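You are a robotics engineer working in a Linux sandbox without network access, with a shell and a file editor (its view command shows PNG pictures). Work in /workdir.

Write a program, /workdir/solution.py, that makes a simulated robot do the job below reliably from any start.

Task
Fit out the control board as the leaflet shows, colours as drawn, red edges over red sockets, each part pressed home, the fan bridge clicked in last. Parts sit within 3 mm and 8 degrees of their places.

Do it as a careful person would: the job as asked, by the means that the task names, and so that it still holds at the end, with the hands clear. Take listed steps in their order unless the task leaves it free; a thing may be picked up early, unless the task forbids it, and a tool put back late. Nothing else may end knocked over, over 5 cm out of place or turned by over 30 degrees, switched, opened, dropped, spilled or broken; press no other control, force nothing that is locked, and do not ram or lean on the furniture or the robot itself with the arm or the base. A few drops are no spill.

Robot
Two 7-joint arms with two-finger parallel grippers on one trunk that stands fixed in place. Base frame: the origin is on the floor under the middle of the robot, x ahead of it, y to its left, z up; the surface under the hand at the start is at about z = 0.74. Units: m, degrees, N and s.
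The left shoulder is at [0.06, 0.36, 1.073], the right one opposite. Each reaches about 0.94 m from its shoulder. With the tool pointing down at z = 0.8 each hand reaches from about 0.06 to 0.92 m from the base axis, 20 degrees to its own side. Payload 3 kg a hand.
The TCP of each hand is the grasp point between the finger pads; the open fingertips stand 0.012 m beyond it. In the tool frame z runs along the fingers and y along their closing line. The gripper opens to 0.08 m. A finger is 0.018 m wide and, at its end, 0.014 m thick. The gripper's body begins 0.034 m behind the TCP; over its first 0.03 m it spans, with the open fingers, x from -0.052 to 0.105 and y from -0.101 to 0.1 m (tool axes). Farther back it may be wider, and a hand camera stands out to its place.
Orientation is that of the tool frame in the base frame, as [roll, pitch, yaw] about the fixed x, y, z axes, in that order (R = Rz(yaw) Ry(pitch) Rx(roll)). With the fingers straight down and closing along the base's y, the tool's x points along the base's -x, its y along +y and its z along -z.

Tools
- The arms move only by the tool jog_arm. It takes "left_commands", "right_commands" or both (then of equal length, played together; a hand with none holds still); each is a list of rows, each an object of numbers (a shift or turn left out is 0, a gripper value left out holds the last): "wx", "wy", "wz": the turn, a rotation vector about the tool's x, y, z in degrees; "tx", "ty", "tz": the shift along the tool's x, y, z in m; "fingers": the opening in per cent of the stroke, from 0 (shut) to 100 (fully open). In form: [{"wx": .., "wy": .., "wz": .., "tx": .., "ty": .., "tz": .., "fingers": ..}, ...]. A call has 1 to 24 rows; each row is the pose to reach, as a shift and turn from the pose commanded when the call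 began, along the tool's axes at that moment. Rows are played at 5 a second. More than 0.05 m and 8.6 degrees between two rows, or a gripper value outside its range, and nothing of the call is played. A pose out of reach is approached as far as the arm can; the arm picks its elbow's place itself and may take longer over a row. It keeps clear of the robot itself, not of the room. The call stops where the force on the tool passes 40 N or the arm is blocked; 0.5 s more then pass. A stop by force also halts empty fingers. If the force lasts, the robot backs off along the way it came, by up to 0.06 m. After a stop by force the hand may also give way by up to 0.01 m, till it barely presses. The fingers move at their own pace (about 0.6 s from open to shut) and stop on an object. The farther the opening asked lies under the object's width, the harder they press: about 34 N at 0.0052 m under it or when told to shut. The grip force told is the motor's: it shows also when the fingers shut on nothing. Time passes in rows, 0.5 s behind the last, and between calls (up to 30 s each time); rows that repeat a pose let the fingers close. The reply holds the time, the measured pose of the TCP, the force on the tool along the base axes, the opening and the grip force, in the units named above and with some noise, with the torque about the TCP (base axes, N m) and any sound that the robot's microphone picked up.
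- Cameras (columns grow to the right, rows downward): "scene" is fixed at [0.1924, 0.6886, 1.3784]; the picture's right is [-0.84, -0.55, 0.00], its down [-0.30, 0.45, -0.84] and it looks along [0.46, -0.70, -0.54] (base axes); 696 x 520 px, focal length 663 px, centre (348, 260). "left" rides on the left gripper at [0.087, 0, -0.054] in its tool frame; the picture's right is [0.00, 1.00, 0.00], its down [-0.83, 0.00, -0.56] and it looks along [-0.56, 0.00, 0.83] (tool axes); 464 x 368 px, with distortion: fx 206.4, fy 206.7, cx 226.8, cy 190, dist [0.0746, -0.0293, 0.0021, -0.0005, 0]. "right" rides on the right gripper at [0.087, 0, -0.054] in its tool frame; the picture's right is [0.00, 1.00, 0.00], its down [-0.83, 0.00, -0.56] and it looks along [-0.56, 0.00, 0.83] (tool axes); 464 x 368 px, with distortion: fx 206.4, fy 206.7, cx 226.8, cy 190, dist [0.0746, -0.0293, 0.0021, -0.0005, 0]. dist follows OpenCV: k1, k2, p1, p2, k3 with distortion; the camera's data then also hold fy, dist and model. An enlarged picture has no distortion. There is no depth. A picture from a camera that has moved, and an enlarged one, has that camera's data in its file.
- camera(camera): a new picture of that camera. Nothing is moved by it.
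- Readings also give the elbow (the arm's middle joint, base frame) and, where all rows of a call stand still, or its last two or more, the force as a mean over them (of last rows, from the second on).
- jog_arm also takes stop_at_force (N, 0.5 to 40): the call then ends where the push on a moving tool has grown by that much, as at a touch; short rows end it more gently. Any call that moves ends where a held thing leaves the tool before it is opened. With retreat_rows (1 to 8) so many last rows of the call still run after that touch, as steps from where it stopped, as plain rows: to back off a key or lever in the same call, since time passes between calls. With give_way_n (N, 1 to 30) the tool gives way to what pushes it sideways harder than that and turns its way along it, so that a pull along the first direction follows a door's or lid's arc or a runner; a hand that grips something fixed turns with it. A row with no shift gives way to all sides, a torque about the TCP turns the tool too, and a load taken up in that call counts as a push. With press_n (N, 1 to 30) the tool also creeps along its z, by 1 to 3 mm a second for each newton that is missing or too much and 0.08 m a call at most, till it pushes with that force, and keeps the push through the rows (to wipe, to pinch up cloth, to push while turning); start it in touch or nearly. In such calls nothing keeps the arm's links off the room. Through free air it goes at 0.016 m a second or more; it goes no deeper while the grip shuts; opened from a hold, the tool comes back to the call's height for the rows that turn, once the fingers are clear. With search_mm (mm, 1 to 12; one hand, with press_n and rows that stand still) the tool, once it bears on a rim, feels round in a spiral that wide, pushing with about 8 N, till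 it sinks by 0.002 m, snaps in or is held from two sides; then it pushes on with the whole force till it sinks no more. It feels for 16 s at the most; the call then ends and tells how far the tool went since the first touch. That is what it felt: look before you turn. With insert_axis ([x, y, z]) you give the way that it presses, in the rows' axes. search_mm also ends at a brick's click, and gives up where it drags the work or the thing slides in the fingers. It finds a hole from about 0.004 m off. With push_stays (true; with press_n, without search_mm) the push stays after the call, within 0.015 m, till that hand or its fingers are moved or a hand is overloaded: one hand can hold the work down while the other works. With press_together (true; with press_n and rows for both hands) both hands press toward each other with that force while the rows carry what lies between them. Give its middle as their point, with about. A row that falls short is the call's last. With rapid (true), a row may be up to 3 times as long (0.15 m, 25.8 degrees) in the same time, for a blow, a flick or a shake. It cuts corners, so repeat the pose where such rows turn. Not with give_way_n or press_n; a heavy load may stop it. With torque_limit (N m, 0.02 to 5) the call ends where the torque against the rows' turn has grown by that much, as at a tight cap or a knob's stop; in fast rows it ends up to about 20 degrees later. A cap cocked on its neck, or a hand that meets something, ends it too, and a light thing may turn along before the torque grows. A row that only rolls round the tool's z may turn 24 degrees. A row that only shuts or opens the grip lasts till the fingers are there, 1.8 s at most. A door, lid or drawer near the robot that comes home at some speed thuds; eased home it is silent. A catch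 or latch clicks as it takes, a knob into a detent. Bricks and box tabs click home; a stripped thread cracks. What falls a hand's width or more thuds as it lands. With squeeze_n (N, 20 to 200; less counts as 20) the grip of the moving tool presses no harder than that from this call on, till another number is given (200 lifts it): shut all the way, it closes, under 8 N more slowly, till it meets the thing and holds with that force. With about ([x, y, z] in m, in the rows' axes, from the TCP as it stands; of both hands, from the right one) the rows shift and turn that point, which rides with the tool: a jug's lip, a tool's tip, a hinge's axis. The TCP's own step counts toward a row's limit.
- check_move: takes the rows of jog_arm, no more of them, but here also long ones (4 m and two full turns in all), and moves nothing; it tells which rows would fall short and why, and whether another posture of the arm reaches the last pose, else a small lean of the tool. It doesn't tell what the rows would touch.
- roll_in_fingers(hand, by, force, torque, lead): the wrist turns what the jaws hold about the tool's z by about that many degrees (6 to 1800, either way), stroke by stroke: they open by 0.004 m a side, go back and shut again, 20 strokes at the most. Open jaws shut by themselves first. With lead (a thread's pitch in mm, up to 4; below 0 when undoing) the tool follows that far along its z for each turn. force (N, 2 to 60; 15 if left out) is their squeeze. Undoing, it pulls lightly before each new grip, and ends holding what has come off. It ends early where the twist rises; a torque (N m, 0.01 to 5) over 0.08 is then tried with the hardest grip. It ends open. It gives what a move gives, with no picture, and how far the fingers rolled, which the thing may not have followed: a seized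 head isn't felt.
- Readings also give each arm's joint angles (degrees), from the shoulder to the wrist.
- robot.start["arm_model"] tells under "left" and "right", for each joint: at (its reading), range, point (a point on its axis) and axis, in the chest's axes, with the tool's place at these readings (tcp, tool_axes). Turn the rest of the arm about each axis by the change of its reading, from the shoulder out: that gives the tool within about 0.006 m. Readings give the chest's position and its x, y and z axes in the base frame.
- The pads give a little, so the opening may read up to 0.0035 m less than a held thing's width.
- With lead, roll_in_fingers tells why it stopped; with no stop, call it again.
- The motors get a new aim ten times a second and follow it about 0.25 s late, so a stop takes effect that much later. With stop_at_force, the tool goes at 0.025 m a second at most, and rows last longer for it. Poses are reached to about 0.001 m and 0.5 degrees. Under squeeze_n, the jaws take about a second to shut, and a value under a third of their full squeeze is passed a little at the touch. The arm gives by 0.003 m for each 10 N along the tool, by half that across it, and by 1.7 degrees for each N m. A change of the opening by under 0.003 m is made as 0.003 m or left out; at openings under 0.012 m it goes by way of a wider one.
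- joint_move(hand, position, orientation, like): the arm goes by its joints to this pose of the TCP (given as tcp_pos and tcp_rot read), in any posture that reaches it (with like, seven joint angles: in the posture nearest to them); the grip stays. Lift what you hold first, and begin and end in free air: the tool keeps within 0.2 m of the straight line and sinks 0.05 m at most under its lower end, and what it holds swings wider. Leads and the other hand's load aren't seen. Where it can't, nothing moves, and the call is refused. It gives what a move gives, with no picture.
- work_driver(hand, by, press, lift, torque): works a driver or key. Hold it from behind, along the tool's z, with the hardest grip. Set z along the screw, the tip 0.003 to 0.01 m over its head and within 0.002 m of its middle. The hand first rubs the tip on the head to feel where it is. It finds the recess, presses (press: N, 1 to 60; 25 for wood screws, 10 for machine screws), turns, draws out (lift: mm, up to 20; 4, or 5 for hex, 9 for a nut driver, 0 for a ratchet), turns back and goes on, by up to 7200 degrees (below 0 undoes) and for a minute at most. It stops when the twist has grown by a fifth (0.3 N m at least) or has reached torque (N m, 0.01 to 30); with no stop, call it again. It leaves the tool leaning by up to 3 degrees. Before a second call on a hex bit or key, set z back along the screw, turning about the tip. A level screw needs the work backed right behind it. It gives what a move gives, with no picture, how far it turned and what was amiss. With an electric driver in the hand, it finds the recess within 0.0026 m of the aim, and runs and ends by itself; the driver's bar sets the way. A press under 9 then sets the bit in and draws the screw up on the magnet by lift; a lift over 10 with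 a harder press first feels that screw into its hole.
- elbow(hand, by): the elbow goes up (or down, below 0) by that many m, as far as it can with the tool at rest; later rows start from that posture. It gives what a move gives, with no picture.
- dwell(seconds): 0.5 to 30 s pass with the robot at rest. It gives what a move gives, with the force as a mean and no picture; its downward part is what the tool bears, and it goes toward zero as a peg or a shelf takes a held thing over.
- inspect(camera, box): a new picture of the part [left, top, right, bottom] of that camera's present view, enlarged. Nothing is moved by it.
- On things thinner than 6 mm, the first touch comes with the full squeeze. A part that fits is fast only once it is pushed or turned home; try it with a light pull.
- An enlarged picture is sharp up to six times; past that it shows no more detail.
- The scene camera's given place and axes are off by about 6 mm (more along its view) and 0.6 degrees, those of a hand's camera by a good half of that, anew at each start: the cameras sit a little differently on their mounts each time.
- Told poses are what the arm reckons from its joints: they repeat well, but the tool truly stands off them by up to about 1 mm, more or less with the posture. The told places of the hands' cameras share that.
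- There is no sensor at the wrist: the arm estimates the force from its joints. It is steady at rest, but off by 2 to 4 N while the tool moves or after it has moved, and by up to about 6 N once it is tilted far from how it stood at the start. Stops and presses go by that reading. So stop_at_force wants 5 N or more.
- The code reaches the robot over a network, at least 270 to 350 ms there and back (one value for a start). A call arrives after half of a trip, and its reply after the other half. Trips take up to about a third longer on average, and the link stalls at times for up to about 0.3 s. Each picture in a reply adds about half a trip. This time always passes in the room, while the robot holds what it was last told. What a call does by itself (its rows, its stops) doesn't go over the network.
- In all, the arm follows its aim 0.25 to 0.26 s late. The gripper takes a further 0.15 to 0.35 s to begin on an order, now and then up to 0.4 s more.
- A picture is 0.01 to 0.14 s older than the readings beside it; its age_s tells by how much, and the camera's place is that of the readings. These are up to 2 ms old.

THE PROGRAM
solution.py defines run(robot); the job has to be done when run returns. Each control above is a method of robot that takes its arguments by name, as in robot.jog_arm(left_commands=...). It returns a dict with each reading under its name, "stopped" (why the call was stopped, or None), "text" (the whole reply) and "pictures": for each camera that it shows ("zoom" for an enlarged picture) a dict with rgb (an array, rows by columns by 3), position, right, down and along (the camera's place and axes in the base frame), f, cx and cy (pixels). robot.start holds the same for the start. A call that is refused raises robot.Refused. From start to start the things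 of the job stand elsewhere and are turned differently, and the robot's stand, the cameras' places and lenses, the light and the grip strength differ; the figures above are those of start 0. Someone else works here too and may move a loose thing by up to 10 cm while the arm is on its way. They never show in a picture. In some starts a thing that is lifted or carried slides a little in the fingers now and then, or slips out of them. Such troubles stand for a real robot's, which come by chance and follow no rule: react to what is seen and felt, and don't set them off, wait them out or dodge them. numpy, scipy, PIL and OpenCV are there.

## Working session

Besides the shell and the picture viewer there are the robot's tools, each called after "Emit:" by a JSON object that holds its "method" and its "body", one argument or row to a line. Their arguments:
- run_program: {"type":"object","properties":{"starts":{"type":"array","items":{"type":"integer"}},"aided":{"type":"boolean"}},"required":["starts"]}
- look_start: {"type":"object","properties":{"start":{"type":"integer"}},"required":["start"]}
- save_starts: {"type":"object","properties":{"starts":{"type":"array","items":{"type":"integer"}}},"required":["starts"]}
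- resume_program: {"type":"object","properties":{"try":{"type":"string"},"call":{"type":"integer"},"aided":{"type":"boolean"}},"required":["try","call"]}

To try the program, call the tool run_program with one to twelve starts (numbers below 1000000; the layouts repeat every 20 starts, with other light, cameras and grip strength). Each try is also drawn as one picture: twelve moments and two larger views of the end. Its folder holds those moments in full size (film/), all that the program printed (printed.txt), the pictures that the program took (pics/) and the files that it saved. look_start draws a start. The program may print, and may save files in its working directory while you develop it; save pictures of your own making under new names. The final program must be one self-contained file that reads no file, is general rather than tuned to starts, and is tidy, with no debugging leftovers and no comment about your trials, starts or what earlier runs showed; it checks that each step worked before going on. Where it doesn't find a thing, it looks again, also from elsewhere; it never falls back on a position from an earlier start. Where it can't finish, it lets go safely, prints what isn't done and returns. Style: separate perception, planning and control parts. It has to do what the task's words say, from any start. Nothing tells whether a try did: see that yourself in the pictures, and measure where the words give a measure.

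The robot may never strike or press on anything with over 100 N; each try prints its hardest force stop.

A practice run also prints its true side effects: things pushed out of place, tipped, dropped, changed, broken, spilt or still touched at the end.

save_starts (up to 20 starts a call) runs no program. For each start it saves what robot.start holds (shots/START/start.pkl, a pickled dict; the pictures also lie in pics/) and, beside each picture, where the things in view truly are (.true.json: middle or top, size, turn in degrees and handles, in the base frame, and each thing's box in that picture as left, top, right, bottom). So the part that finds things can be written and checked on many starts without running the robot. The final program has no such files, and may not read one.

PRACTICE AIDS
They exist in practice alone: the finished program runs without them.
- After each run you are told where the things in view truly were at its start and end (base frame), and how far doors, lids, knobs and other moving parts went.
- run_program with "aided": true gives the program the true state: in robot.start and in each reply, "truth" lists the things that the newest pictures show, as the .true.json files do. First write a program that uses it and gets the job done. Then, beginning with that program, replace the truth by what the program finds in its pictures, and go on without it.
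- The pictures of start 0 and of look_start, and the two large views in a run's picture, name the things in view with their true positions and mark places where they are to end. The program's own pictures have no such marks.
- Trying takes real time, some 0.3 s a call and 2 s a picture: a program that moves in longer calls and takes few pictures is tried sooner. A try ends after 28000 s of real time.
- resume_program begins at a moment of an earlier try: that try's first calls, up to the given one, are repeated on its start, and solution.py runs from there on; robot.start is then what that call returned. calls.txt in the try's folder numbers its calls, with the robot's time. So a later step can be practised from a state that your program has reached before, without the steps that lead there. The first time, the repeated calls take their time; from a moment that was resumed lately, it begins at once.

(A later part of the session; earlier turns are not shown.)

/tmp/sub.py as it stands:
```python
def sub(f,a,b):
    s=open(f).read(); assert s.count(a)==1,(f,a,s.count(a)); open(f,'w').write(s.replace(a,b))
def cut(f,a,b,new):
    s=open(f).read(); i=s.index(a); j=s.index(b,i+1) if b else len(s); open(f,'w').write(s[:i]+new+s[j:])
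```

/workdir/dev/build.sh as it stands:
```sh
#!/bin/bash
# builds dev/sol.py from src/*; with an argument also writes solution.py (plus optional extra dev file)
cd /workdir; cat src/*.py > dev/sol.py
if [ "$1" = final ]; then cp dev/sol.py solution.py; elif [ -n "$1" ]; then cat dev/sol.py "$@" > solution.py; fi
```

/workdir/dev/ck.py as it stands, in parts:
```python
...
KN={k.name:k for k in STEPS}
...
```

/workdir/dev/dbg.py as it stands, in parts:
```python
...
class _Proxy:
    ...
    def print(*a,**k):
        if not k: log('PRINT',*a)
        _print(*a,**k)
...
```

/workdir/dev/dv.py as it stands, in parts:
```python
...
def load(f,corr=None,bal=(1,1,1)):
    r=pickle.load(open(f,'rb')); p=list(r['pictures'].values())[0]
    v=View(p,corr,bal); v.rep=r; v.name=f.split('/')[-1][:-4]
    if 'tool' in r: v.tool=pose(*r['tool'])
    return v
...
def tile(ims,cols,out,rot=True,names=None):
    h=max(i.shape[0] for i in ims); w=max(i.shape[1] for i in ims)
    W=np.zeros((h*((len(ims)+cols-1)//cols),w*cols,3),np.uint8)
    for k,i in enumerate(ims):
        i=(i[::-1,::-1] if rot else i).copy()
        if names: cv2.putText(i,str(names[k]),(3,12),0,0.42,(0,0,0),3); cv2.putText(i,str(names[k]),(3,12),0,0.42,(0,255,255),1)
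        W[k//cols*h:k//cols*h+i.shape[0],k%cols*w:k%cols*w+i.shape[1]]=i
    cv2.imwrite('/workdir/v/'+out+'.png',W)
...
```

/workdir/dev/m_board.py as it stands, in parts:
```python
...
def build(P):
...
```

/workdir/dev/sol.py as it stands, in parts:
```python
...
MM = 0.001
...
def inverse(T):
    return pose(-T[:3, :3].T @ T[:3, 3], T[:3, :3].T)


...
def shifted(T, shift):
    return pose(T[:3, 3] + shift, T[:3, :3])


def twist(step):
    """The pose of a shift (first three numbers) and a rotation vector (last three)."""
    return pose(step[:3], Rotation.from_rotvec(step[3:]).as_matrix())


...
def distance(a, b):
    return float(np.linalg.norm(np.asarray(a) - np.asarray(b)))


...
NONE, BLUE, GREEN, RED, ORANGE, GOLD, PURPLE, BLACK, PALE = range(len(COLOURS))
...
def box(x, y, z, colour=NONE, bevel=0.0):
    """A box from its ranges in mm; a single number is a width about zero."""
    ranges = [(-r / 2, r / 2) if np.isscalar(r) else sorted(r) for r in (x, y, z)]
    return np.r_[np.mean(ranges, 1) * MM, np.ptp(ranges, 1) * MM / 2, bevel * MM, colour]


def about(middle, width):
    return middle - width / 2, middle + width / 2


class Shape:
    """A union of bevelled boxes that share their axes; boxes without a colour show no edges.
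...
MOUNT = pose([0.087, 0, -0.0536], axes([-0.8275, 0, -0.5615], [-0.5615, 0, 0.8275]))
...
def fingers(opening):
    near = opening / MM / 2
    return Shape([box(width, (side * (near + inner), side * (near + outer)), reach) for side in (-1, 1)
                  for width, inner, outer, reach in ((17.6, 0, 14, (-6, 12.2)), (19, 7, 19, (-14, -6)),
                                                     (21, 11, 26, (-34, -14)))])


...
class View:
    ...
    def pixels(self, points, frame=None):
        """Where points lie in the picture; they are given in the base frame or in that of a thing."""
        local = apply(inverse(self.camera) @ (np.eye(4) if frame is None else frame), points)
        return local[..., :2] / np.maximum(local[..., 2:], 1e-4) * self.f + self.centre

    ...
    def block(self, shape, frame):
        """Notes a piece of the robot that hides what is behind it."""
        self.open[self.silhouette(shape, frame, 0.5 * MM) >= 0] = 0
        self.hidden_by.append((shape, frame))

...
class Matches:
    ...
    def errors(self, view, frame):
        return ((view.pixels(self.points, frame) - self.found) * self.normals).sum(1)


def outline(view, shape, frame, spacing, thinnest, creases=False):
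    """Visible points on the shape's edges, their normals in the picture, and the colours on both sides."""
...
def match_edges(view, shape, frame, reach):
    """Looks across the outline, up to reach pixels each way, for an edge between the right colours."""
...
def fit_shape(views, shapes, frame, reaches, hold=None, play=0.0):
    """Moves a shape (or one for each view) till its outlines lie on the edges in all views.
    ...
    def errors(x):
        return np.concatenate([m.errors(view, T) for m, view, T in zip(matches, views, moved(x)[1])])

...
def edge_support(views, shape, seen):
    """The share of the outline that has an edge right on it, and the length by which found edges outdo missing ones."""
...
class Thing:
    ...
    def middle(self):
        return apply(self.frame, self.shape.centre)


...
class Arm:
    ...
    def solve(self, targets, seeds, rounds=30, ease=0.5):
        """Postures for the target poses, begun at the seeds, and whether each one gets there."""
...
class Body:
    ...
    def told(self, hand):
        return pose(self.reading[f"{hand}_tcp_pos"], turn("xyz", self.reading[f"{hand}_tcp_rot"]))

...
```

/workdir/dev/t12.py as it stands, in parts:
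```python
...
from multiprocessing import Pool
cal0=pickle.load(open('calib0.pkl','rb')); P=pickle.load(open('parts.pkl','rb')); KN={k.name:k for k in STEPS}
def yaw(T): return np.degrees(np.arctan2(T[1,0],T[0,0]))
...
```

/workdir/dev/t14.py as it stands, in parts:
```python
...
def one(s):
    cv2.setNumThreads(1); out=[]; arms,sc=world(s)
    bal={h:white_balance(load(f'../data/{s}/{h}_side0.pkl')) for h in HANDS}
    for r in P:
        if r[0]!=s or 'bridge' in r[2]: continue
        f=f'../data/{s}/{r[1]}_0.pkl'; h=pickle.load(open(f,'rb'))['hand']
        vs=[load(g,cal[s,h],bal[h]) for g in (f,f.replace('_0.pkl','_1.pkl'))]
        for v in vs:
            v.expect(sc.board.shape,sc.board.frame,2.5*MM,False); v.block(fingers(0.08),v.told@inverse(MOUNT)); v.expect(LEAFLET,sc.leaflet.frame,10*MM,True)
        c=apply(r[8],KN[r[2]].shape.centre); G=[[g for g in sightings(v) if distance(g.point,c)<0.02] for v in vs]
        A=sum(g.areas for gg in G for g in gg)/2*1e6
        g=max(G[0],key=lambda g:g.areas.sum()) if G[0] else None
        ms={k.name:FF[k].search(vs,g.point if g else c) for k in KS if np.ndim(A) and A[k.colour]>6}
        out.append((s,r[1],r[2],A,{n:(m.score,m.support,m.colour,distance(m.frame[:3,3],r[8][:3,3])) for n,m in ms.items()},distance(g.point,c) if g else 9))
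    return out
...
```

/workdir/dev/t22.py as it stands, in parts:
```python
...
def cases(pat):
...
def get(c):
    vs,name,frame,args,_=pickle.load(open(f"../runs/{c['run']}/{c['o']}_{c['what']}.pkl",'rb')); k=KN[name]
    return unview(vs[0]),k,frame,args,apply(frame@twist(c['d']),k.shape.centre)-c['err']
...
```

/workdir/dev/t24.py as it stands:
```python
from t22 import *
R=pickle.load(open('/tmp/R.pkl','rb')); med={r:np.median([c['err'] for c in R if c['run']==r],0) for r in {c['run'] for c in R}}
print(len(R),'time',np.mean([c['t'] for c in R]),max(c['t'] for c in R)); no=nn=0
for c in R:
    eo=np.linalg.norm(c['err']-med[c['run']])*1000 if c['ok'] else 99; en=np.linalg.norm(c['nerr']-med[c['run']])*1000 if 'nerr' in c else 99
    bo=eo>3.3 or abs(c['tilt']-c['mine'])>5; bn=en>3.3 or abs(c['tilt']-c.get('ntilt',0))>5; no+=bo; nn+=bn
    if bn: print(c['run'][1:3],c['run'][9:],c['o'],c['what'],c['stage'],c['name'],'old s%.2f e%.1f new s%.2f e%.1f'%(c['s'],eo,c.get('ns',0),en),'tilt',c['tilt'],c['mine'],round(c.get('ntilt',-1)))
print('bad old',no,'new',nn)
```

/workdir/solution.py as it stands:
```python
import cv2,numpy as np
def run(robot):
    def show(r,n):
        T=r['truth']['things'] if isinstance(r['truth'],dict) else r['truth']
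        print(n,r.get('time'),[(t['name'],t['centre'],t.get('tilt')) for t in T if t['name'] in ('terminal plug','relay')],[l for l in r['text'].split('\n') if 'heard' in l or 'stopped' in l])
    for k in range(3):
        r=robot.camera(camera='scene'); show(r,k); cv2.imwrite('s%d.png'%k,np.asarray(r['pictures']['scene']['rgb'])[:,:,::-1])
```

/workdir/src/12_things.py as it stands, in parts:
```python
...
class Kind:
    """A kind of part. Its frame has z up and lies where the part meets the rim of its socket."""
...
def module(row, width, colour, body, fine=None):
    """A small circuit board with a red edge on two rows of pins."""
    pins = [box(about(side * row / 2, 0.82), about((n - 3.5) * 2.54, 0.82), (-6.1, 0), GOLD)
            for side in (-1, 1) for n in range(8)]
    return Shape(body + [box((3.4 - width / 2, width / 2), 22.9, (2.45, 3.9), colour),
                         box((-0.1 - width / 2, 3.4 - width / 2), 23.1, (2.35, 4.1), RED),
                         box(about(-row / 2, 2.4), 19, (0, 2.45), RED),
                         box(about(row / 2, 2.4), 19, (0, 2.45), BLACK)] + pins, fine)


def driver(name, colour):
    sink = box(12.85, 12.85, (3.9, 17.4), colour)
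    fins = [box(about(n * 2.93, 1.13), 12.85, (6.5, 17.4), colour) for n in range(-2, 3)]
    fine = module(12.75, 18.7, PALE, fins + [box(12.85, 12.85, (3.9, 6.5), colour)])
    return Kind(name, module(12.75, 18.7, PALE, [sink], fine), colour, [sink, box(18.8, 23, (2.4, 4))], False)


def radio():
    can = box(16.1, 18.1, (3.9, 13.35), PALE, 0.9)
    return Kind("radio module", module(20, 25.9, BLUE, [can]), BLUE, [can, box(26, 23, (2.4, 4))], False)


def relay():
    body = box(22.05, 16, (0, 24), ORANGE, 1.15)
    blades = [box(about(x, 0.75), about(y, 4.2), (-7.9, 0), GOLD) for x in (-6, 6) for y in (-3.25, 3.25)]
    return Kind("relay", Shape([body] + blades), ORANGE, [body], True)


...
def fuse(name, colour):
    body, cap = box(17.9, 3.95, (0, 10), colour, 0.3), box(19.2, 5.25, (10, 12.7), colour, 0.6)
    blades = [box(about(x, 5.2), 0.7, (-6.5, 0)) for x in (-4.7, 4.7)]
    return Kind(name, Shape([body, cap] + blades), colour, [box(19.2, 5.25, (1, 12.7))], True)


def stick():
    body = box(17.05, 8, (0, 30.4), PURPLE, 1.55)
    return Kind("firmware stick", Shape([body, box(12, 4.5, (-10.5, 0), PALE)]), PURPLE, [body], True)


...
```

```bash
cd /workdir/dev; python t24.py | head -60; cat m_parts.py | head -60; cat metro.py
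```

```text
719 time 1.6484439900256331 7.558892011642456
16 12 o028 conf PASS blue ste old s0.55 e1.7 new s0.59 e7.8 tilt 73 73 72
16 7 o073 hand SEAT terminal old s0.64 e1.4 new s0.45 e5.8 tilt 0 0 1
16 7 o092 hand SEAT firmware old s0.77 e2.1 new s0.69 e2.6 tilt 18 2 1
16 7 o093 hand SEAT firmware old s0.77 e1.8 new s0.69 e1.8 tilt 17 1 0
16 7 o095 hand SEAT firmware old s0.83 e0.5 new s0.62 e2.0 tilt 21 10 3
16 7 o096 hand SEAT firmware old s0.88 e0.8 new s0.65 e0.3 tilt 10 2 1
16 7 o098 hand SEAT firmware old s0.86 e1.0 new s0.57 e1.1 tilt 12 2 1
16 8 o030 hand SEAT blue ste old s0.67 e3.6 new s0.62 e2.5 tilt 11 10 1
16 8 o031 hand SEAT blue ste old s0.65 e3.8 new s0.65 e3.7 tilt 1 1 1
16 8 o089 conf PASS firmware old s0.09 e99.0 new s0.00 e99.0 tilt 87 88 -1
16 8 o090 hand PASS firmware old s0.81 e9.1 new s0.52 e11.2 tilt 87 89 88
16 8 o091 conf PASS firmware old s0.17 e99.0 new s0.00 e99.0 tilt 68 108 -1
16 8 o092 hand PASS firmware old s0.83 e9.5 new s0.54 e11.7 tilt 67 108 108
16 8 o093 conf PASS firmware old s0.22 e99.0 new s0.00 e99.0 tilt 107 68 -1
16 8 o094 hand PASS firmware old s0.85 e9.2 new s0.47 e9.1 tilt 107 68 68
16 9 o027 hand SEAT blue ste old s0.66 e2.3 new s0.66 e2.3 tilt 7 2 2
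16 9 o028 hand SEAT blue ste old s0.72 e1.3 new s0.70 e1.4 tilt 8 2 3
17 10 o045 conf PASS blue ste old s0.66 e2.6 new s0.56 e3.6 tilt 70 70 69
17 10 o076 hand PICK+ relay old s0.84 e6.0 new s0.58 e7.3 tilt 118 87 64
17 16 o044 conf PASS blue ste old s0.54 e1.7 new s0.63 e7.9 tilt 48 46 47
17 16 o071 hand PASS terminal old s0.47 e99.0 new s0.00 e99.0 tilt 52 52 -1
17 16 o076 hand press terminal old s0.86 e0.9 new s0.58 e1.9 tilt 8 13 2
17 16 o079 hand press terminal old s0.83 e1.2 new s0.84 e1.2 tilt 8 3 3
17 16 o102 hand SEAT firmware old s0.89 e8.4 new s0.73 e8.7 tilt 1 1 0
17 16 o104 hand press firmware old s0.89 e9.1 new s0.73 e9.3 tilt 1 1 0
17 16 o105 hand SEAT firmware old s0.89 e8.6 new s0.74 e9.0 tilt 1 0 1
17 16 o107 hand press firmware old s0.84 e8.3 new s0.72 e8.4 tilt 2 1 1
17 16 o108 hand SEAT firmware old s0.83 e8.8 new s0.65 e8.7 tilt 2 0 2
17 16 o110 hand press firmware old s0.81 e10.1 new s0.58 e9.4 tilt 5 3 1
17 18 o031 conf PASS blue ste old s0.60 e5.8 new s0.73 e8.1 tilt 58 58 58
17 18 o047 hand PASS+ blue ste old s0.60 e2.0 new s0.65 e8.9 tilt 57 57 56
17 18 o108 conf PASS firmware old s0.19 e99.0 new s0.00 e99.0 tilt 87 87 -1
17 18 o109 hand PASS firmware old s0.68 e10.2 new s0.55 e11.1 tilt 87 87 82
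17 18 o110 conf PASS firmware old s0.08 e99.0 new s0.54 e7.3 tilt 67 107 108
17 18 o111 hand PASS firmware old s0.66 e9.8 new s0.60 e10.7 tilt 67 106 104
17 19 o017 conf PASS blue ste old s0.43 e1.0 new s0.00 e99.0 tilt 58 58 -1
17 19 o036 hand SEAT blue ste old s0.70 e4.1 new s0.69 e4.1 tilt 19 1 1
17 19 o038 hand press blue ste old s0.68 e0.6 new s0.63 e5.6 tilt 19 18 3
17 3 o021 conf PASS blue ste old s0.44 e0.3 new s0.00 e99.0 tilt 57 58 -1
17 3 o038 conf PASS blue ste old s0.50 e1.7 new s0.53 e6.1 tilt 57 57 57
17 3 o044 hand PICK+ gold ste old s0.51 e7.1 new s0.50 e1.0 tilt 67 62 48
17 3 o052 hand PICK+ radio mo old s0.04 e99.0 new s0.00 e99.0 tilt 0 1 -1
bad old 53 new 42
from metro import *
def G(P): return type('o',(),P)
def pins(g,row,lo,hi): return [box(about(k*row/2,g.pw),about((i-3.5)*2.54,g.pw),(lo,hi),GOLD) for k in (-1,1) for i in range(8)]
def driver(P,c=BLUE):
    g=G(P)
    return Shape([box((-g.W/2+g.rw,g.W/2),g.L,(g.hh,g.zt),PALE),box((-g.rx,-g.W/2+g.rw),g.rl,(g.r0,g.r1),RED),
      box(about(-g.row/2,g.hw),g.hl,(0,g.hh),RED),box(about(g.row/2,g.hw),g.hl,(0,g.hh),BLACK),box(g.sw,g.sl,(g.zt,g.top),c)]+pins(g,g.row,g.pin,0))
def radio(P):
    g=G(P)
    return Shape([box((-g.W/2+g.rw,g.W/2),g.L,(g.hh,g.zt),BLUE),box((-g.rx,-g.W/2+g.rw),g.rl,(g.r0,g.r1),RED),
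      box(about(-g.row/2,g.hw),g.hl,(0,g.hh),RED),box(about(g.row/2,g.hw),g.hl,(0,g.hh),BLACK),box(g.sw,g.sl,(g.zt,g.top),PALE,g.b)]+pins(g,g.row,g.pin,0))
def plug(P):
    g=G(P)
    return Shape([box(g.W,(g.y0,g.y1),(0,g.top),GREEN,g.b),box(g.nw,(g.n0,g.n1),(g.pin,0.8),GREEN,g.nb)])
def relay(P):
    g=G(P)
    return Shape([box(g.W,g.L,(0,g.top),ORANGE,g.b)]+[box(about(i*g.bx,g.bt),about(j*g.by,g.bw),(g.pin,0),GOLD) for i in (-1,1) for j in (-1,1)])
def fuse(P,c=GOLD):
    g=G(P)
    return Shape([box(g.W,g.L,(0,g.h),c,0.3),box(g.cw,g.cl,(g.h,g.top),c,g.b)])
def stick(P):
    g=G(P)
    return Shape([box(g.W,g.L,(0,g.top),PURPLE,g.b)])
def bridge(P):
    g=G(P); B=[]
    for k in (-1,1):
        B+=[box((k*g.e0,k*g.e1),g.L,(g.z0,g.z1),ORANGE,0.5),box(2*g.e0,(k*g.r0,k*g.L/2),(g.z0,g.z1),ORANGE,0.5),
            box(about(k*g.fx,g.fw),g.fl,(g.z1,g.top),BLACK),box(about(k*g.lx,g.lw),g.ll,(0,g.z0),ORANGE)]
    return Shape(B)
PP=dict(
 driver=dict(W=19,L=23,hh=2.5,zt=4.1,rw=3,rx=9.6,rl=23.2,r0=2.3,r1=4.3,row=12.7,hw=2.5,hl=20.3,sw=13,sl=13,top=18,pin=-6,pw=0.9),
 radio=dict(W=26,L=23,hh=2.5,zt=4.1,rw=3,rx=13.1,rl=23.2,r0=2.3,r1=4.3,row=20,hw=2.5,hl=20.3,sw=16,sl=18,top=13.5,pin=-6,pw=0.9,b=0.8),
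 plug=dict(W=16,y0=-10,y1=4,top=14,b=0.8,nw=15,n0=-3.5,n1=3.5,pin=-8,nb=0.3),
 relay=dict(W=22,L=16,top=25,b=1.2,bx=6,by=3.5,bt=0.9,bw=4,pin=-7),
 fuse=dict(W=17,L=4,h=9,cw=19,cl=5,top=12,b=0.5),
 stick=dict(W=17,L=8,top=30,b=1.5),
 bridge=dict(e0=46,e1=84,L=42,z0=33,z1=36,r0=18,fx=24,fw=40,fl=40,top=46,lx=80,lw=8,ll=20))
B=dict(driver=driver,radio=radio,plug=plug,relay=relay,fuse=fuse,stick=stick,bridge=bridge)
cal=pickle.load(open('calib1.pkl','rb'))
def find(F,vs,near,n=5):
    out=[]
    for v in vs[:2]:
        for T in F.guesses(v,near,n):
            T=fit_shape(vs,F.shape,T,[30,20,14,9,6,4,3]); out.append((F.agreement(vs,T),edge_support(vs,F.shape,T),T))
    out.sort(key=lambda o:-o[0]); return out
if __name__=='__main__':
    name=sys.argv[1]; P=PP[name]; build=B[name]
    pre,near=dict(driver=('drv',[0.508,0.162,0.749]),plug=('plug',[0.538,-0.042,0.747]),radio=('radio',[0.674,-0.393,0.75]),fuse=('fuse',[0.57,-0.216,0.759]),stick=('stick',[0.578,-0.319,0.772]),relay=('relay',[0.71,0.125,0.762]))[name]
    vs=[]
    for f in sorted(glob.glob(f'../runs/003_start0/{pre}_*.pkl')):
        v=load(f); h='left' if name in ('driver','plug','relay') else 'right'; v.rep['hand']=h; v.camera=v.told@cal[0,h]; vs.append(v)
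    t=time.time(); F=Finder(build(P)); print('init',time.time()-t); t=time.time()
    o=find(F,vs,np.array(near)); print(time.time()-t,[(round(a,3),round(b,2)) for a,b,T in o]); T=o[0][2]
    free=[k for k in P]; w=[0]*len(vs); C={h:cal[0,h]}
    P,Fr,C=metro(build,P,free,vs,[T],w,C,[8,6,4,4,3,3],fixcorr=True)
    P,Fr,C=metro(build,P,free,vs,Fr,w,C,[4,3,3,3,2,2,2],fixcorr=True,perview=0.6); show(P); showT(Fr[0]); print(apply(Fr[0],build(P).centre)*1000, 'low',apply(Fr[0],build(P).corners)[:,2].min())
    tile([overlay(v,[(build(P),Fr[0])],1.0) for v in vs],3,name)
from dv import *
from scipy.optimize import least_squares
def metro(build,P,free,vs,frames,which,corr,reaches,fixcorr=False,dof=range(6),fscale=False,verbose=True,perview=0):
    """frames: list of poses; which[i] frame index of view i; corr: dict hand->4x4"""
    dof=list(dof); hands=sorted(corr); f0=[v.f for v in vs]; fs=[1.0]; extra=[np.eye(4) for v in vs]
    for reach in reaches:
        sh=build(P)
        for v,e in zip(vs,extra): v.camera=v.told@corr[v.rep['hand']]@e
        ms=[match_edges(v,sh,frames[w],reach) for v,w in zip(vs,which)]
        nP=len(free); nF=len(dof)*len(frames); nC=0 if fixcorr else 6*len(hands); nV=6*len(vs) if perview else 0
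        def unpack(x):
            Q=dict(P); Q.update({k:P[k]+x[i]*1000 for i,k in enumerate(free)})
            Fs=[]
            for j,T in enumerate(frames):
                s=np.zeros(6); s[dof]=x[nP+j*len(dof):nP+(j+1)*len(dof)]; Fs.append(T@twist(s))
            C={h:corr[h]@twist(x[nP+nF+6*j:nP+nF+6*j+6]) if nC else corr[h] for j,h in enumerate(hands)}
            E=[e@twist(x[nP+nF+nC+6*j:nP+nF+nC+6*j+6]) if nV else e for j,e in enumerate(extra)]
            return Q,Fs,C,E,fs[0]+(x[-1] if fscale else 0)
        cache={}
        def err(x):
            Q,Fs,C,E,k=unpack(x); key=tuple(x[:nP])
            if key not in cache: cache[key]=build(Q).edges()
            a,b=cache[key][:2]; out=[]
            for v,w,m,f,e in zip(vs,which,ms,f0,E):
                v.camera=v.told@C[v.rep['hand']]@e; v.f=f*k
                i=m.source[:,0].astype(int); pts=a[i]+(b[i]-a[i])*m.source[:,1:]
                out.append(((v.pixels(pts,Fs[w])-m.found)*m.normals).sum(1))
            return np.concatenate(out)
        def prior(x):
            r=[x[:nP]/0.0007,x[nP:nP+nF+nC]/0.02,x[-1:]/0.01]
            if nV:
                for j,e in enumerate(extra):
                    y=x[nP+nF+nC+6*j:nP+nF+nC+6*j+6]+np.r_[e[:3,3],Rotation.from_matrix(e[:3,:3]).as_rotvec()]
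                    r.append(y/np.r_[[perview*MM/8]*3,[perview*0.003/8]*3])
            return np.concatenate(r)
        W=np.concatenate([m.weights for m in ms])
        x=descend(err,nP+nF+nC+nV+1,W,max(0.7,reach/2.5),prior,5)
        e=err(x); P,frames,corr,extra,fs[0]=unpack(x)
        if verbose and reach==reaches[-1]: print(reach,len(e),'med err %.2f'%np.median(np.abs(e[W>0.2])),'fs',fs)
    return P,frames,corr
def show(P,free=None): print(', '.join('%s=%.2f'%(k,P[k]) for k in (free or P)))
def showT(T): print(T[:3,3]*1000,Rotation.from_matrix(T[:3,:3]).as_rotvec(degrees=True))
```

```bash
cd /workdir/dev; cat > t26.py <<'E'
from t22 import *
C=cases('../runs/01[67]_*/log.txt'); ims=[]
for a in sys.argv[1:]:
    r,s,o=a.split(','); c=[c for c in C if c['run']==f'0{r}_start{s}' and c['o']==o][0]; v,k,frame,args,true=get(c)
    old=frame@twist(c['d']); m=v.pixels(k.shape.centre,old); print(v.f,v.size,v.f/distance(v.camera[:3,3],old[:3,3])/1000)
    s=3; raw=cv2.resize(np.clip(np.sqrt(v.rgb[:,:,::-1])*255,0,255).astype(np.uint8),None,fx=s,fy=s,interpolation=cv2.INTER_CUBIC); im=raw.copy()
    for p in outline(v,k.shape.fine,old,2,0,True)[1]:
        q=(p+0.5)*s-0.5; cv2.circle(im,(int(round(q[0])),int(round(q[1]))),1,(0,255,255),-1)
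    ims.append([cv2.getRectSubPix(i,(740,740),tuple((m*s).tolist()))[::-1,::-1] for i in (raw,im)])
cv2.imwrite('../v/a.png',np.vstack([np.hstack(i) for i in ims]))
E
python t26.py 16,12,o028 17,3,o021
```

```text
891.1 [464 374] 6.533430258107674
899.3 [464 374] 6.573837389921111
```

View /workdir/v/a.png

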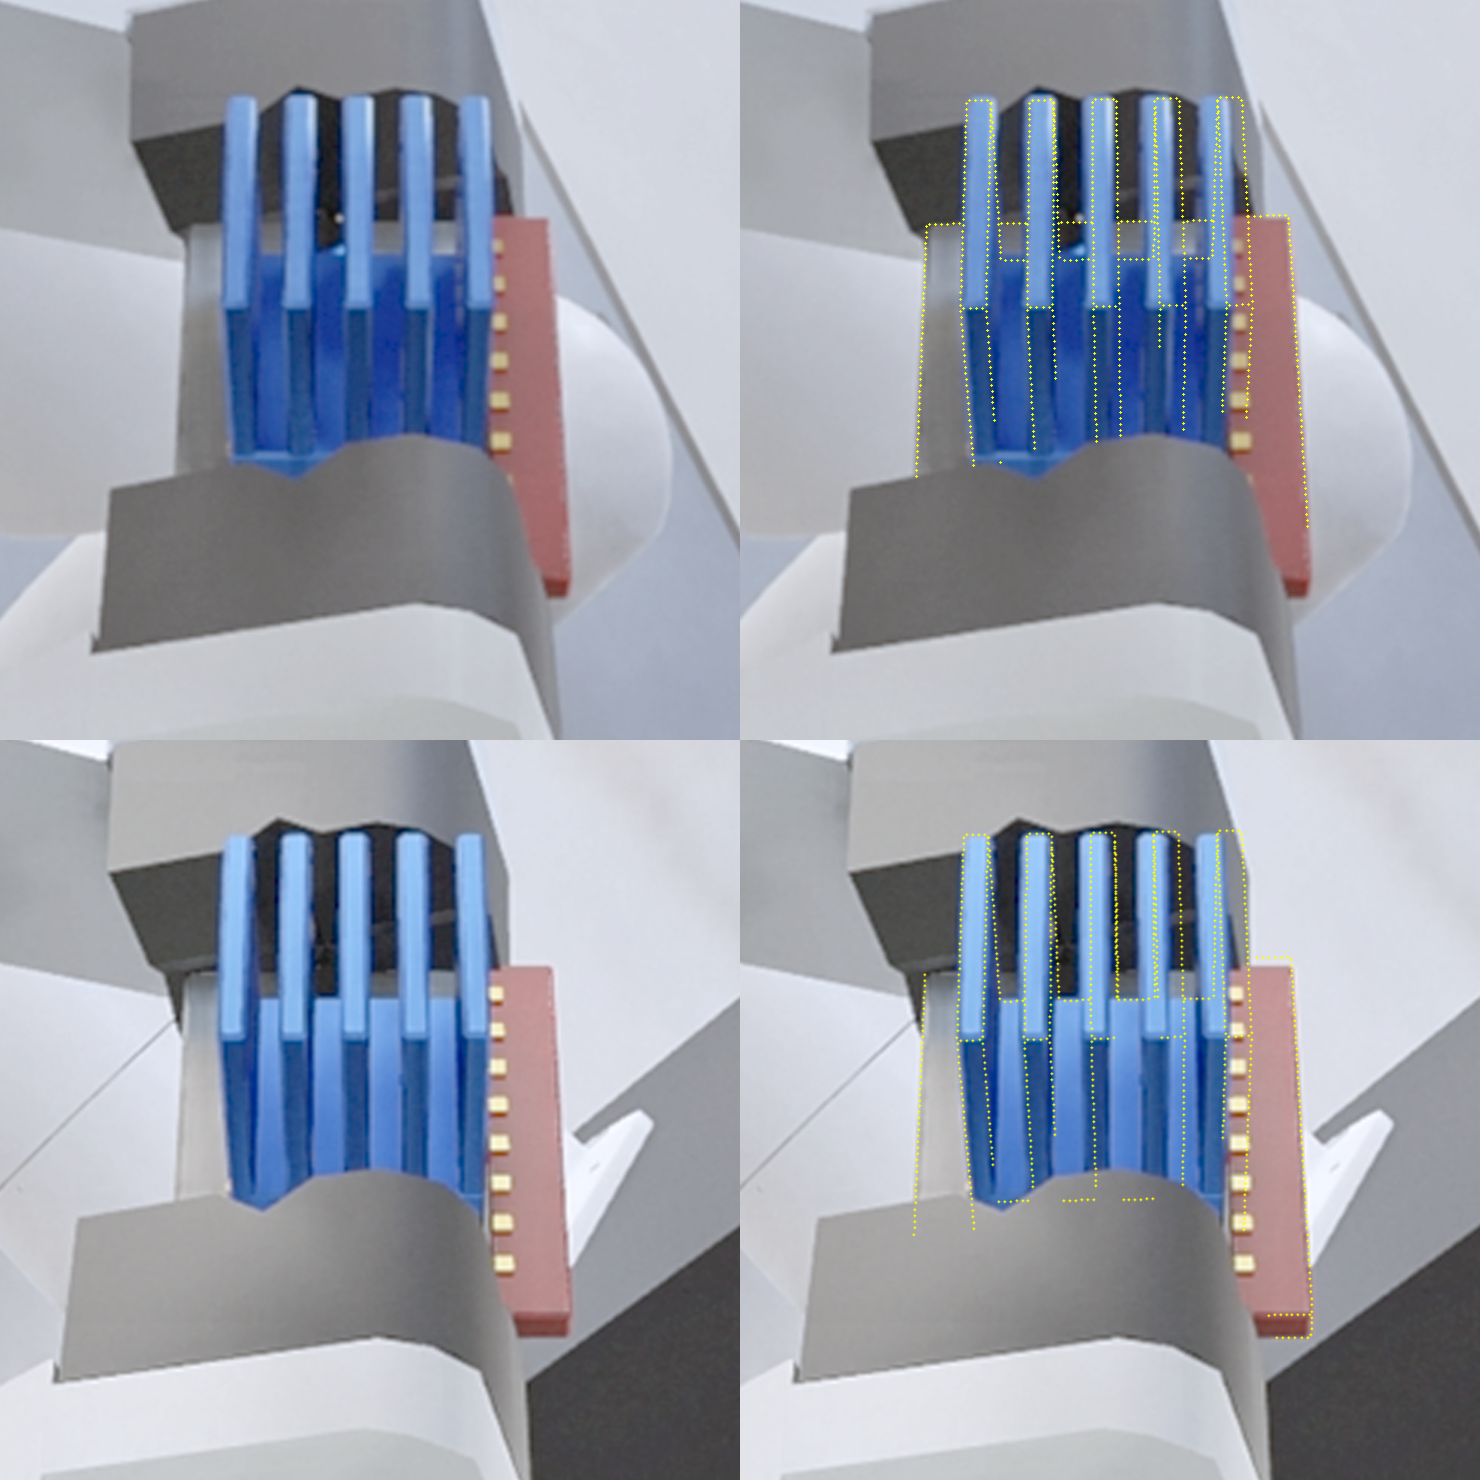

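```bash
cd /workdir/dev; ./build.sh; cat > m2.py <<'E'
# metrology over many saved views
from t22 import *
import scipy.sparse as sp, scipy.sparse.linalg as spl
def G(P): return type('o',(),P)
def pins(g): return [box(about(k*g.row/2,g.pw),about((i-3.5)*2.54,g.pw),(g.pin,0),GOLD) for k in (-1,1) for i in range(8)]
def mod(g,col): return [box((g.rw-g.W/2,g.W/2),g.L,(g.hh,g.zt),col),box((-g.rx,g.rw-g.W/2),g.rl,(g.r0,g.r1),RED),box(about(-g.row/2,g.hw),g.hl,(0,g.hh),RED),box(about(g.row/2,g.hw),g.hl,(0,g.hh),BLACK)]+pins(g)
def b_driver(P,c):
    g=G(P); return [box(about(n*(g.sw-g.ft)/4,g.ft),g.sl,(g.base,g.top),c) for n in range(-2,3)]+[box(g.sw,g.sl,(g.zt,g.base),c)]+mod(g,PALE)
def b_radio(P,c):
    g=G(P); return [box(g.sw,g.sl,(g.zt,g.top),PALE,g.b)]+mod(g,BLUE)
def b_plug(P,c):
    g=G(P); return [box(g.W,(g.y0,g.y1),(0,g.top),GREEN,g.b),box(g.nw,g.nl,(g.pin+1,0.7),GREEN),box(g.nw,g.nl,(g.pin,-3),GREEN,1)]
def b_relay(P,c):
    g=G(P); return [box(g.W,g.L,(0,g.top),ORANGE,g.b)]+[box(about(i*g.bx,g.bt),about(j*g.by,g.bw),(g.pin,0),GOLD) for i in (-1,1) for j in (-1,1)]
def b_fuse(P,c):
    g=G(P); return [box(g.W,g.L,(0,g.h),c,0.3),box(g.cw,g.cl,(g.h,g.top),c,g.b)]+[box(about(x*g.bx,g.bw),0.7,(g.pin,0),PALE) for x in (-1,1)]
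def b_stick(P,c):
    g=G(P); return [box(g.W,g.L,(0,g.top),PURPLE,g.b),box(g.pw,g.pl,(g.pin,0),PALE)]
PP=dict(driver=dict(W=18.7,L=22.9,hh=2.45,zt=3.9,rw=3.4,rx=9.45,rl=23.1,r0=2.35,r1=4.1,row=12.75,hw=2.4,hl=19,sw=12.1,sl=12.85,ft=1.2,base=6.5,top=17.4,pin=-6.1,pw=0.82),
 radio=dict(W=25.9,L=22.9,hh=2.45,zt=3.9,rw=3.4,rx=13.05,rl=23.1,r0=2.35,r1=4.1,row=20,hw=2.4,hl=19,sw=16.1,sl=18.1,top=13.35,pin=-6.1,pw=0.82,b=0.9),
 plug=dict(W=15.6,y0=-10.5,y1=3.8,top=14,b=0.7,nw=14,nl=6.6,pin=-8),
 relay=dict(W=22.05,L=16,top=24,b=1.15,bx=6,by=3.25,bt=0.75,bw=4.2,pin=-7.9),
 fuse=dict(W=17.9,L=3.95,h=10,cw=19.2,cl=5.25,top=12.7,b=0.6,bx=4.7,bw=5.2,pin=-6.5),
 stick=dict(W=17.05,L=8,top=30.4,b=1.55,pw=12,pl=4.5,pin=-10.5))
name=sys.argv[1]; P=PP[name]; build=globals()['b_'+name]; cv2.setNumThreads(1)
cal=pickle.load(open('calib1.pkl','rb')); sets=[]
def balance(v):
    p=v.rgb.reshape(-1,3); s=1-p.min(1)/(p.max(1)+1e-3); p=p[(s<0.3)&(p.max(1)>0.3)]; m=np.median(p,0); return m.mean()/m
rng=np.random.default_rng(0)
Q=[r for r in pickle.load(open('parts.pkl','rb')) if name in r[2] and r[6]>0.55 and abs(r[3]-r[4])<4]
for n in rng.permutation(len(Q))[:30]:
    s,p,kn=Q[n][:3]; f=f'../data/{s}/{p}_0.pkl'; h=pickle.load(open(f,'rb'))['hand']; bal=balance(load(f'../data/{s}/{h}_side0.pkl'))
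    vs=[load(g,cal[s,h],bal) for g in (f,f.replace('_0.pkl','_1.pkl'))]
    for v in vs: v.block(fingers(0.08),v.told@inverse(MOUNT))
    sets.append([vs,KN[kn].colour,Q[n][8],0.3*MM])
C=[c for c in cases('../runs/01[67]_*/log.txt') if c['ok'] and np.linalg.norm(c['err'])<2.5*MM and abs(c['tilt']-c['mine'])<3 and c['stage'] in('PASS','PICK','PICK+','PASS+')]
for n in rng.permutation(len(C)):
    c=C[n]
    if name in pickle.load(open(f"../runs/{c['run']}/{c['o']}_{c['what']}.pkl",'rb'))[1]:
        v,k,frame,args,true=get(c); sets.append([[v],k.colour,frame@twist(c['d']),0])
    if len(sets)>=75: break
print(len(sets)); keys=list(P)
for it in range(7):
    H=np.zeros((len(keys),)*2); g=np.zeros(len(keys)); sup=[]
    for S in sets:
        vs,col,T,play=S; sh=Shape(build(P,col)); T,seen=fit_shape(vs,sh,T,(4,3,3) if it<2 else (3,2),None,play); S[2]=T; sup.append(edge_support(vs,sh,seen)[0])
        dB=[np.array(build({**P,k:P[k]+0.01},col))-sh.boxes for k in keys]; J=[];Jp=[];e=[];w=[]
        for j,(v,F) in enumerate(zip(vs,seen)):
            m=match_edges(v,sh,F,4 if it<3 else 3)
            if len(m.points)==0: continue
            d=np.abs(m.points[:,None]-sh.middle)-sh.half; ds=np.sort(d,2); nb=(np.abs(ds[...,2])+np.abs(ds[...,1]+sh.bevel)).argmin(1)
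            dd_=d[np.arange(len(nb)),nb]; sg=np.sign(m.points-sh.middle[nb]); rank=np.argsort(np.argsort(dd_,1),1); e0=m.errors(v,F)
            def er(p,F=F): return ((v.pixels(p,F)-m.found)*m.normals).sum(1)
            J.append(np.column_stack([(er(m.points+b[nb,:3]+sg*((rank>0)*b[nb,3:6]-(rank==1)*b[nb,6:7]))-e0)/0.01 for b in dB]))
            A=np.column_stack([(er(m.points,F@twist(x*1e-5))-e0)/1e-5 for x in np.eye(6)]); B=np.zeros((len(e0),3*len(vs)))
            B[:,3*j:3*j+3]=np.column_stack([(er(m.points,shifted(F,v.camera[:3,i]*1e-5))-e0)/1e-5 for i in range(3)])
            Jp.append(np.hstack([A,B])); e.append(e0); w.append(m.weights/(1+(e0/1.5)**2)**2)
        if not J: continue
        J,Jp,e,w=np.vstack(J),np.vstack(Jp),np.concatenate(e),np.concatenate(w)
        pr=np.diag(np.r_[[1/0.02**2]*3,[1/0.5**2]*3,np.tile([1/0.0002**2,1/0.0002**2,1/0.0002**2],len(vs))])
        K=np.linalg.inv(Jp.T@(Jp*w[:,None])+pr); X=J.T@(Jp*w[:,None])
        H+=J.T@(J*w[:,None])-X@K@X.T; g+=J.T@(w*e)-X@K@(Jp.T@(w*e))
    x=-np.linalg.solve(H+np.eye(len(keys))*60,g); P={k:P[k]+1.3*d for k,d in zip(keys,x)}
    if it in(0,3,6): print(name,'sup',np.percentile(sup,[0,10,50]),', '.join('%s=%.2f'%kv for kv in P.items()),flush=True)
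E
(python m2.py driver; python m2.py plug; python m2.py stick) > /tmp/a.txt 2>&1 & (python m2.py radio; python m2.py relay; python m2.py fuse) > /tmp/b.txt 2>&1; wait; cat /tmp/a.txt /tmp/b.txt
```

```text
75
driver sup [0.62 0.73 0.91] W=18.63, L=22.84, hh=2.37, zt=3.96, rw=3.24, rx=9.51, rl=23.08, r0=2.36, r1=4.11, row=12.85, hw=2.39, hl=18.89, sw=12.15, sl=12.82, ft=1.22, base=6.67, top=17.41, pin=-6.06, pw=0.82
driver sup [0.64 0.71 0.91] W=18.41, L=22.74, hh=2.31, zt=4.08, rw=3.10, rx=9.56, rl=23.07, r0=2.37, r1=4.13, row=12.90, hw=2.43, hl=18.83, sw=12.17, sl=12.77, ft=1.24, base=6.94, top=17.45, pin=-6.04, pw=0.82
driver sup [0.64 0.71 0.92] W=18.39, L=22.70, hh=2.28, zt=4.06, rw=3.09, rx=9.57, rl=23.07, r0=2.36, r1=4.12, row=12.89, hw=2.47, hl=18.83, sw=12.17, sl=12.74, ft=1.25, base=6.94, top=17.45, pin=-6.06, pw=0.82
75
plug sup [0.77 0.83 0.92] W=15.60, y0=-10.49, y1=3.83, top=14.02, b=0.71, nw=14.02, nl=6.59, pin=-7.98
plug sup [0.77 0.83 0.92] W=15.62, y0=-10.50, y1=3.83, top=14.04, b=0.71, nw=14.03, nl=6.59, pin=-7.98
plug sup [0.78 0.83 0.92] W=15.63, y0=-10.51, y1=3.84, top=14.05, b=0.71, nw=14.04, nl=6.60, pin=-7.99
58
stick sup [0.47 0.67 0.81] W=17.02, L=7.98, top=30.25, b=1.51, pw=12.09, pl=4.60, pin=-10.50
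stick sup [0.56 0.66 0.8 ] W=17.00, L=7.97, top=30.15, b=1.51, pw=12.08, pl=4.64, pin=-10.47
stick sup [0.56 0.66 0.79] W=16.98, L=7.96, top=30.11, b=1.51, pw=12.06, pl=4.64, pin=-10.45
55
radio sup [0.75 0.82 0.91] W=25.76, L=22.74, hh=2.39, zt=3.95, rw=3.51, rx=13.04, rl=23.05, r0=2.33, r1=4.04, row=20.01, hw=2.43, hl=18.88, sw=16.10, sl=18.10, top=13.38, pin=-6.10, pw=0.78, b=0.82
radio sup [0.75 0.83 0.92] W=25.63, L=22.67, hh=2.26, zt=3.94, rw=3.44, rx=13.08, rl=23.12, r0=2.34, r1=3.88, row=20.02, hw=2.53, hl=18.87, sw=16.12, sl=18.11, top=13.32, pin=-6.15, pw=0.78, b=0.82
radio sup [0.74 0.82 0.92] W=25.62, L=22.67, hh=2.23, zt=3.92, rw=3.44, rx=13.09, rl=23.13, r0=2.33, r1=3.84, row=20.02, hw=2.57, hl=18.88, sw=16.12, sl=18.11, top=13.29, pin=-6.18, pw=0.78, b=0.82
75
relay sup [0.71 0.79 0.91] W=21.93, L=15.93, top=23.92, b=1.00, bx=6.00, by=3.25, bt=0.76, bw=4.14, pin=-7.89
relay sup [0.72 0.8  0.91] W=21.94, L=15.94, top=23.91, b=1.01, bx=5.99, by=3.25, bt=0.77, bw=4.12, pin=-7.89
relay sup [0.72 0.8  0.91] W=21.93, L=15.93, top=23.90, b=1.01, bx=5.98, by=3.25, bt=0.77, bw=4.11, pin=-7.88
75
fuse sup [0.66 0.77 0.83] W=17.89, L=3.96, h=10.21, cw=19.18, cl=5.22, top=12.55, b=0.51, bx=4.67, bw=5.19, pin=-6.55
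fuse sup [0.55 0.77 0.83] W=17.88, L=3.95, h=10.31, cw=19.17, cl=5.23, top=12.53, b=0.51, bx=4.61, bw=5.12, pin=-6.69
fuse sup [0.53 0.75 0.83] W=17.88, L=3.95, h=10.30, cw=19.16, cl=5.23, top=12.53, b=0.51, bx=4.56, bw=5.00, pin=-6.82
```

```bash
cd /workdir; python - <<'E'
import sys; sys.path.insert(0,'/tmp')
from sub import *
f='src/12_things.py'
sub(f,'''[box((3.4 - width / 2, width / 2), 22.9, (2.45, 3.9), colour),
                         box((-0.1 - width / 2, 3.4 - width / 2), 23.1, (2.35, 4.1), RED),
                         box(about(-row / 2, 2.4), 19, (0, 2.45), RED),
                         box(about(row / 2, 2.4), 19, (0, 2.45), BLACK)]''','''[box((3.25 - width / 2, width / 2), 22.75, (2.3, 4), colour),
                         box((-0.3 - width / 2, 3.25 - width / 2), 23.1, (2.3, 4.05), RED),
                         box(about(-row / 2, 2.5), 18.85, (0, 2.3), RED),
                         box(about(row / 2, 2.5), 18.85, (0, 2.3), BLACK)]''')
cut(f,'def driver','def relay','''def driver(name, colour):
    sink = box(12.15, 12.75, (4, 17.45), colour)
    fins = [box(about(n * 2.73, 1.24), 12.75, (6.95, 17.45), colour) for n in range(-2, 3)]
    fine = module(12.85, 18.45, PALE, fins + [box(12.15, 12.75, (4, 6.95), colour)])
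    return Kind(name, module(12.85, 18.45, PALE, [sink], fine), colour, [sink, box(18.8, 23, (2.4, 4))], False)


def radio():
    can = box(16.1, 18.1, (4, 13.35), PALE, 0.8)
    return Kind("radio module", module(20, 25.6, BLUE, [can]), BLUE, [can, box(26, 23, (2.4, 4))], False)


''')
sub(f,'box(22.05, 16, (0, 24), ORANGE, 1.15)','box(21.95, 15.95, (0, 23.9), ORANGE, 1)')
sub(f,'box(17.9, 3.95, (0, 10), colour, 0.3), box(19.2, 5.25, (10, 12.7), colour, 0.6)','box(17.9, 3.95, (0, 10.2), colour, 0.3), box(19.2, 5.25, (10.2, 12.55), colour, 0.5)')
sub(f,'box(19.2, 5.25, (1, 12.7))','box(19.2, 5.25, (1, 12.55))')
sub(f,'box(17.05, 8, (0, 30.4), PURPLE, 1.55)','box(17, 8, (0, 30.15), PURPLE, 1.5)')
E
dev/build.sh; cd dev; python t26.py 16,8,o090 17,16,o102
```

```text
744.9 [464 374] 7.067032974203346
778.9 [464 374] 6.522414607999092
```

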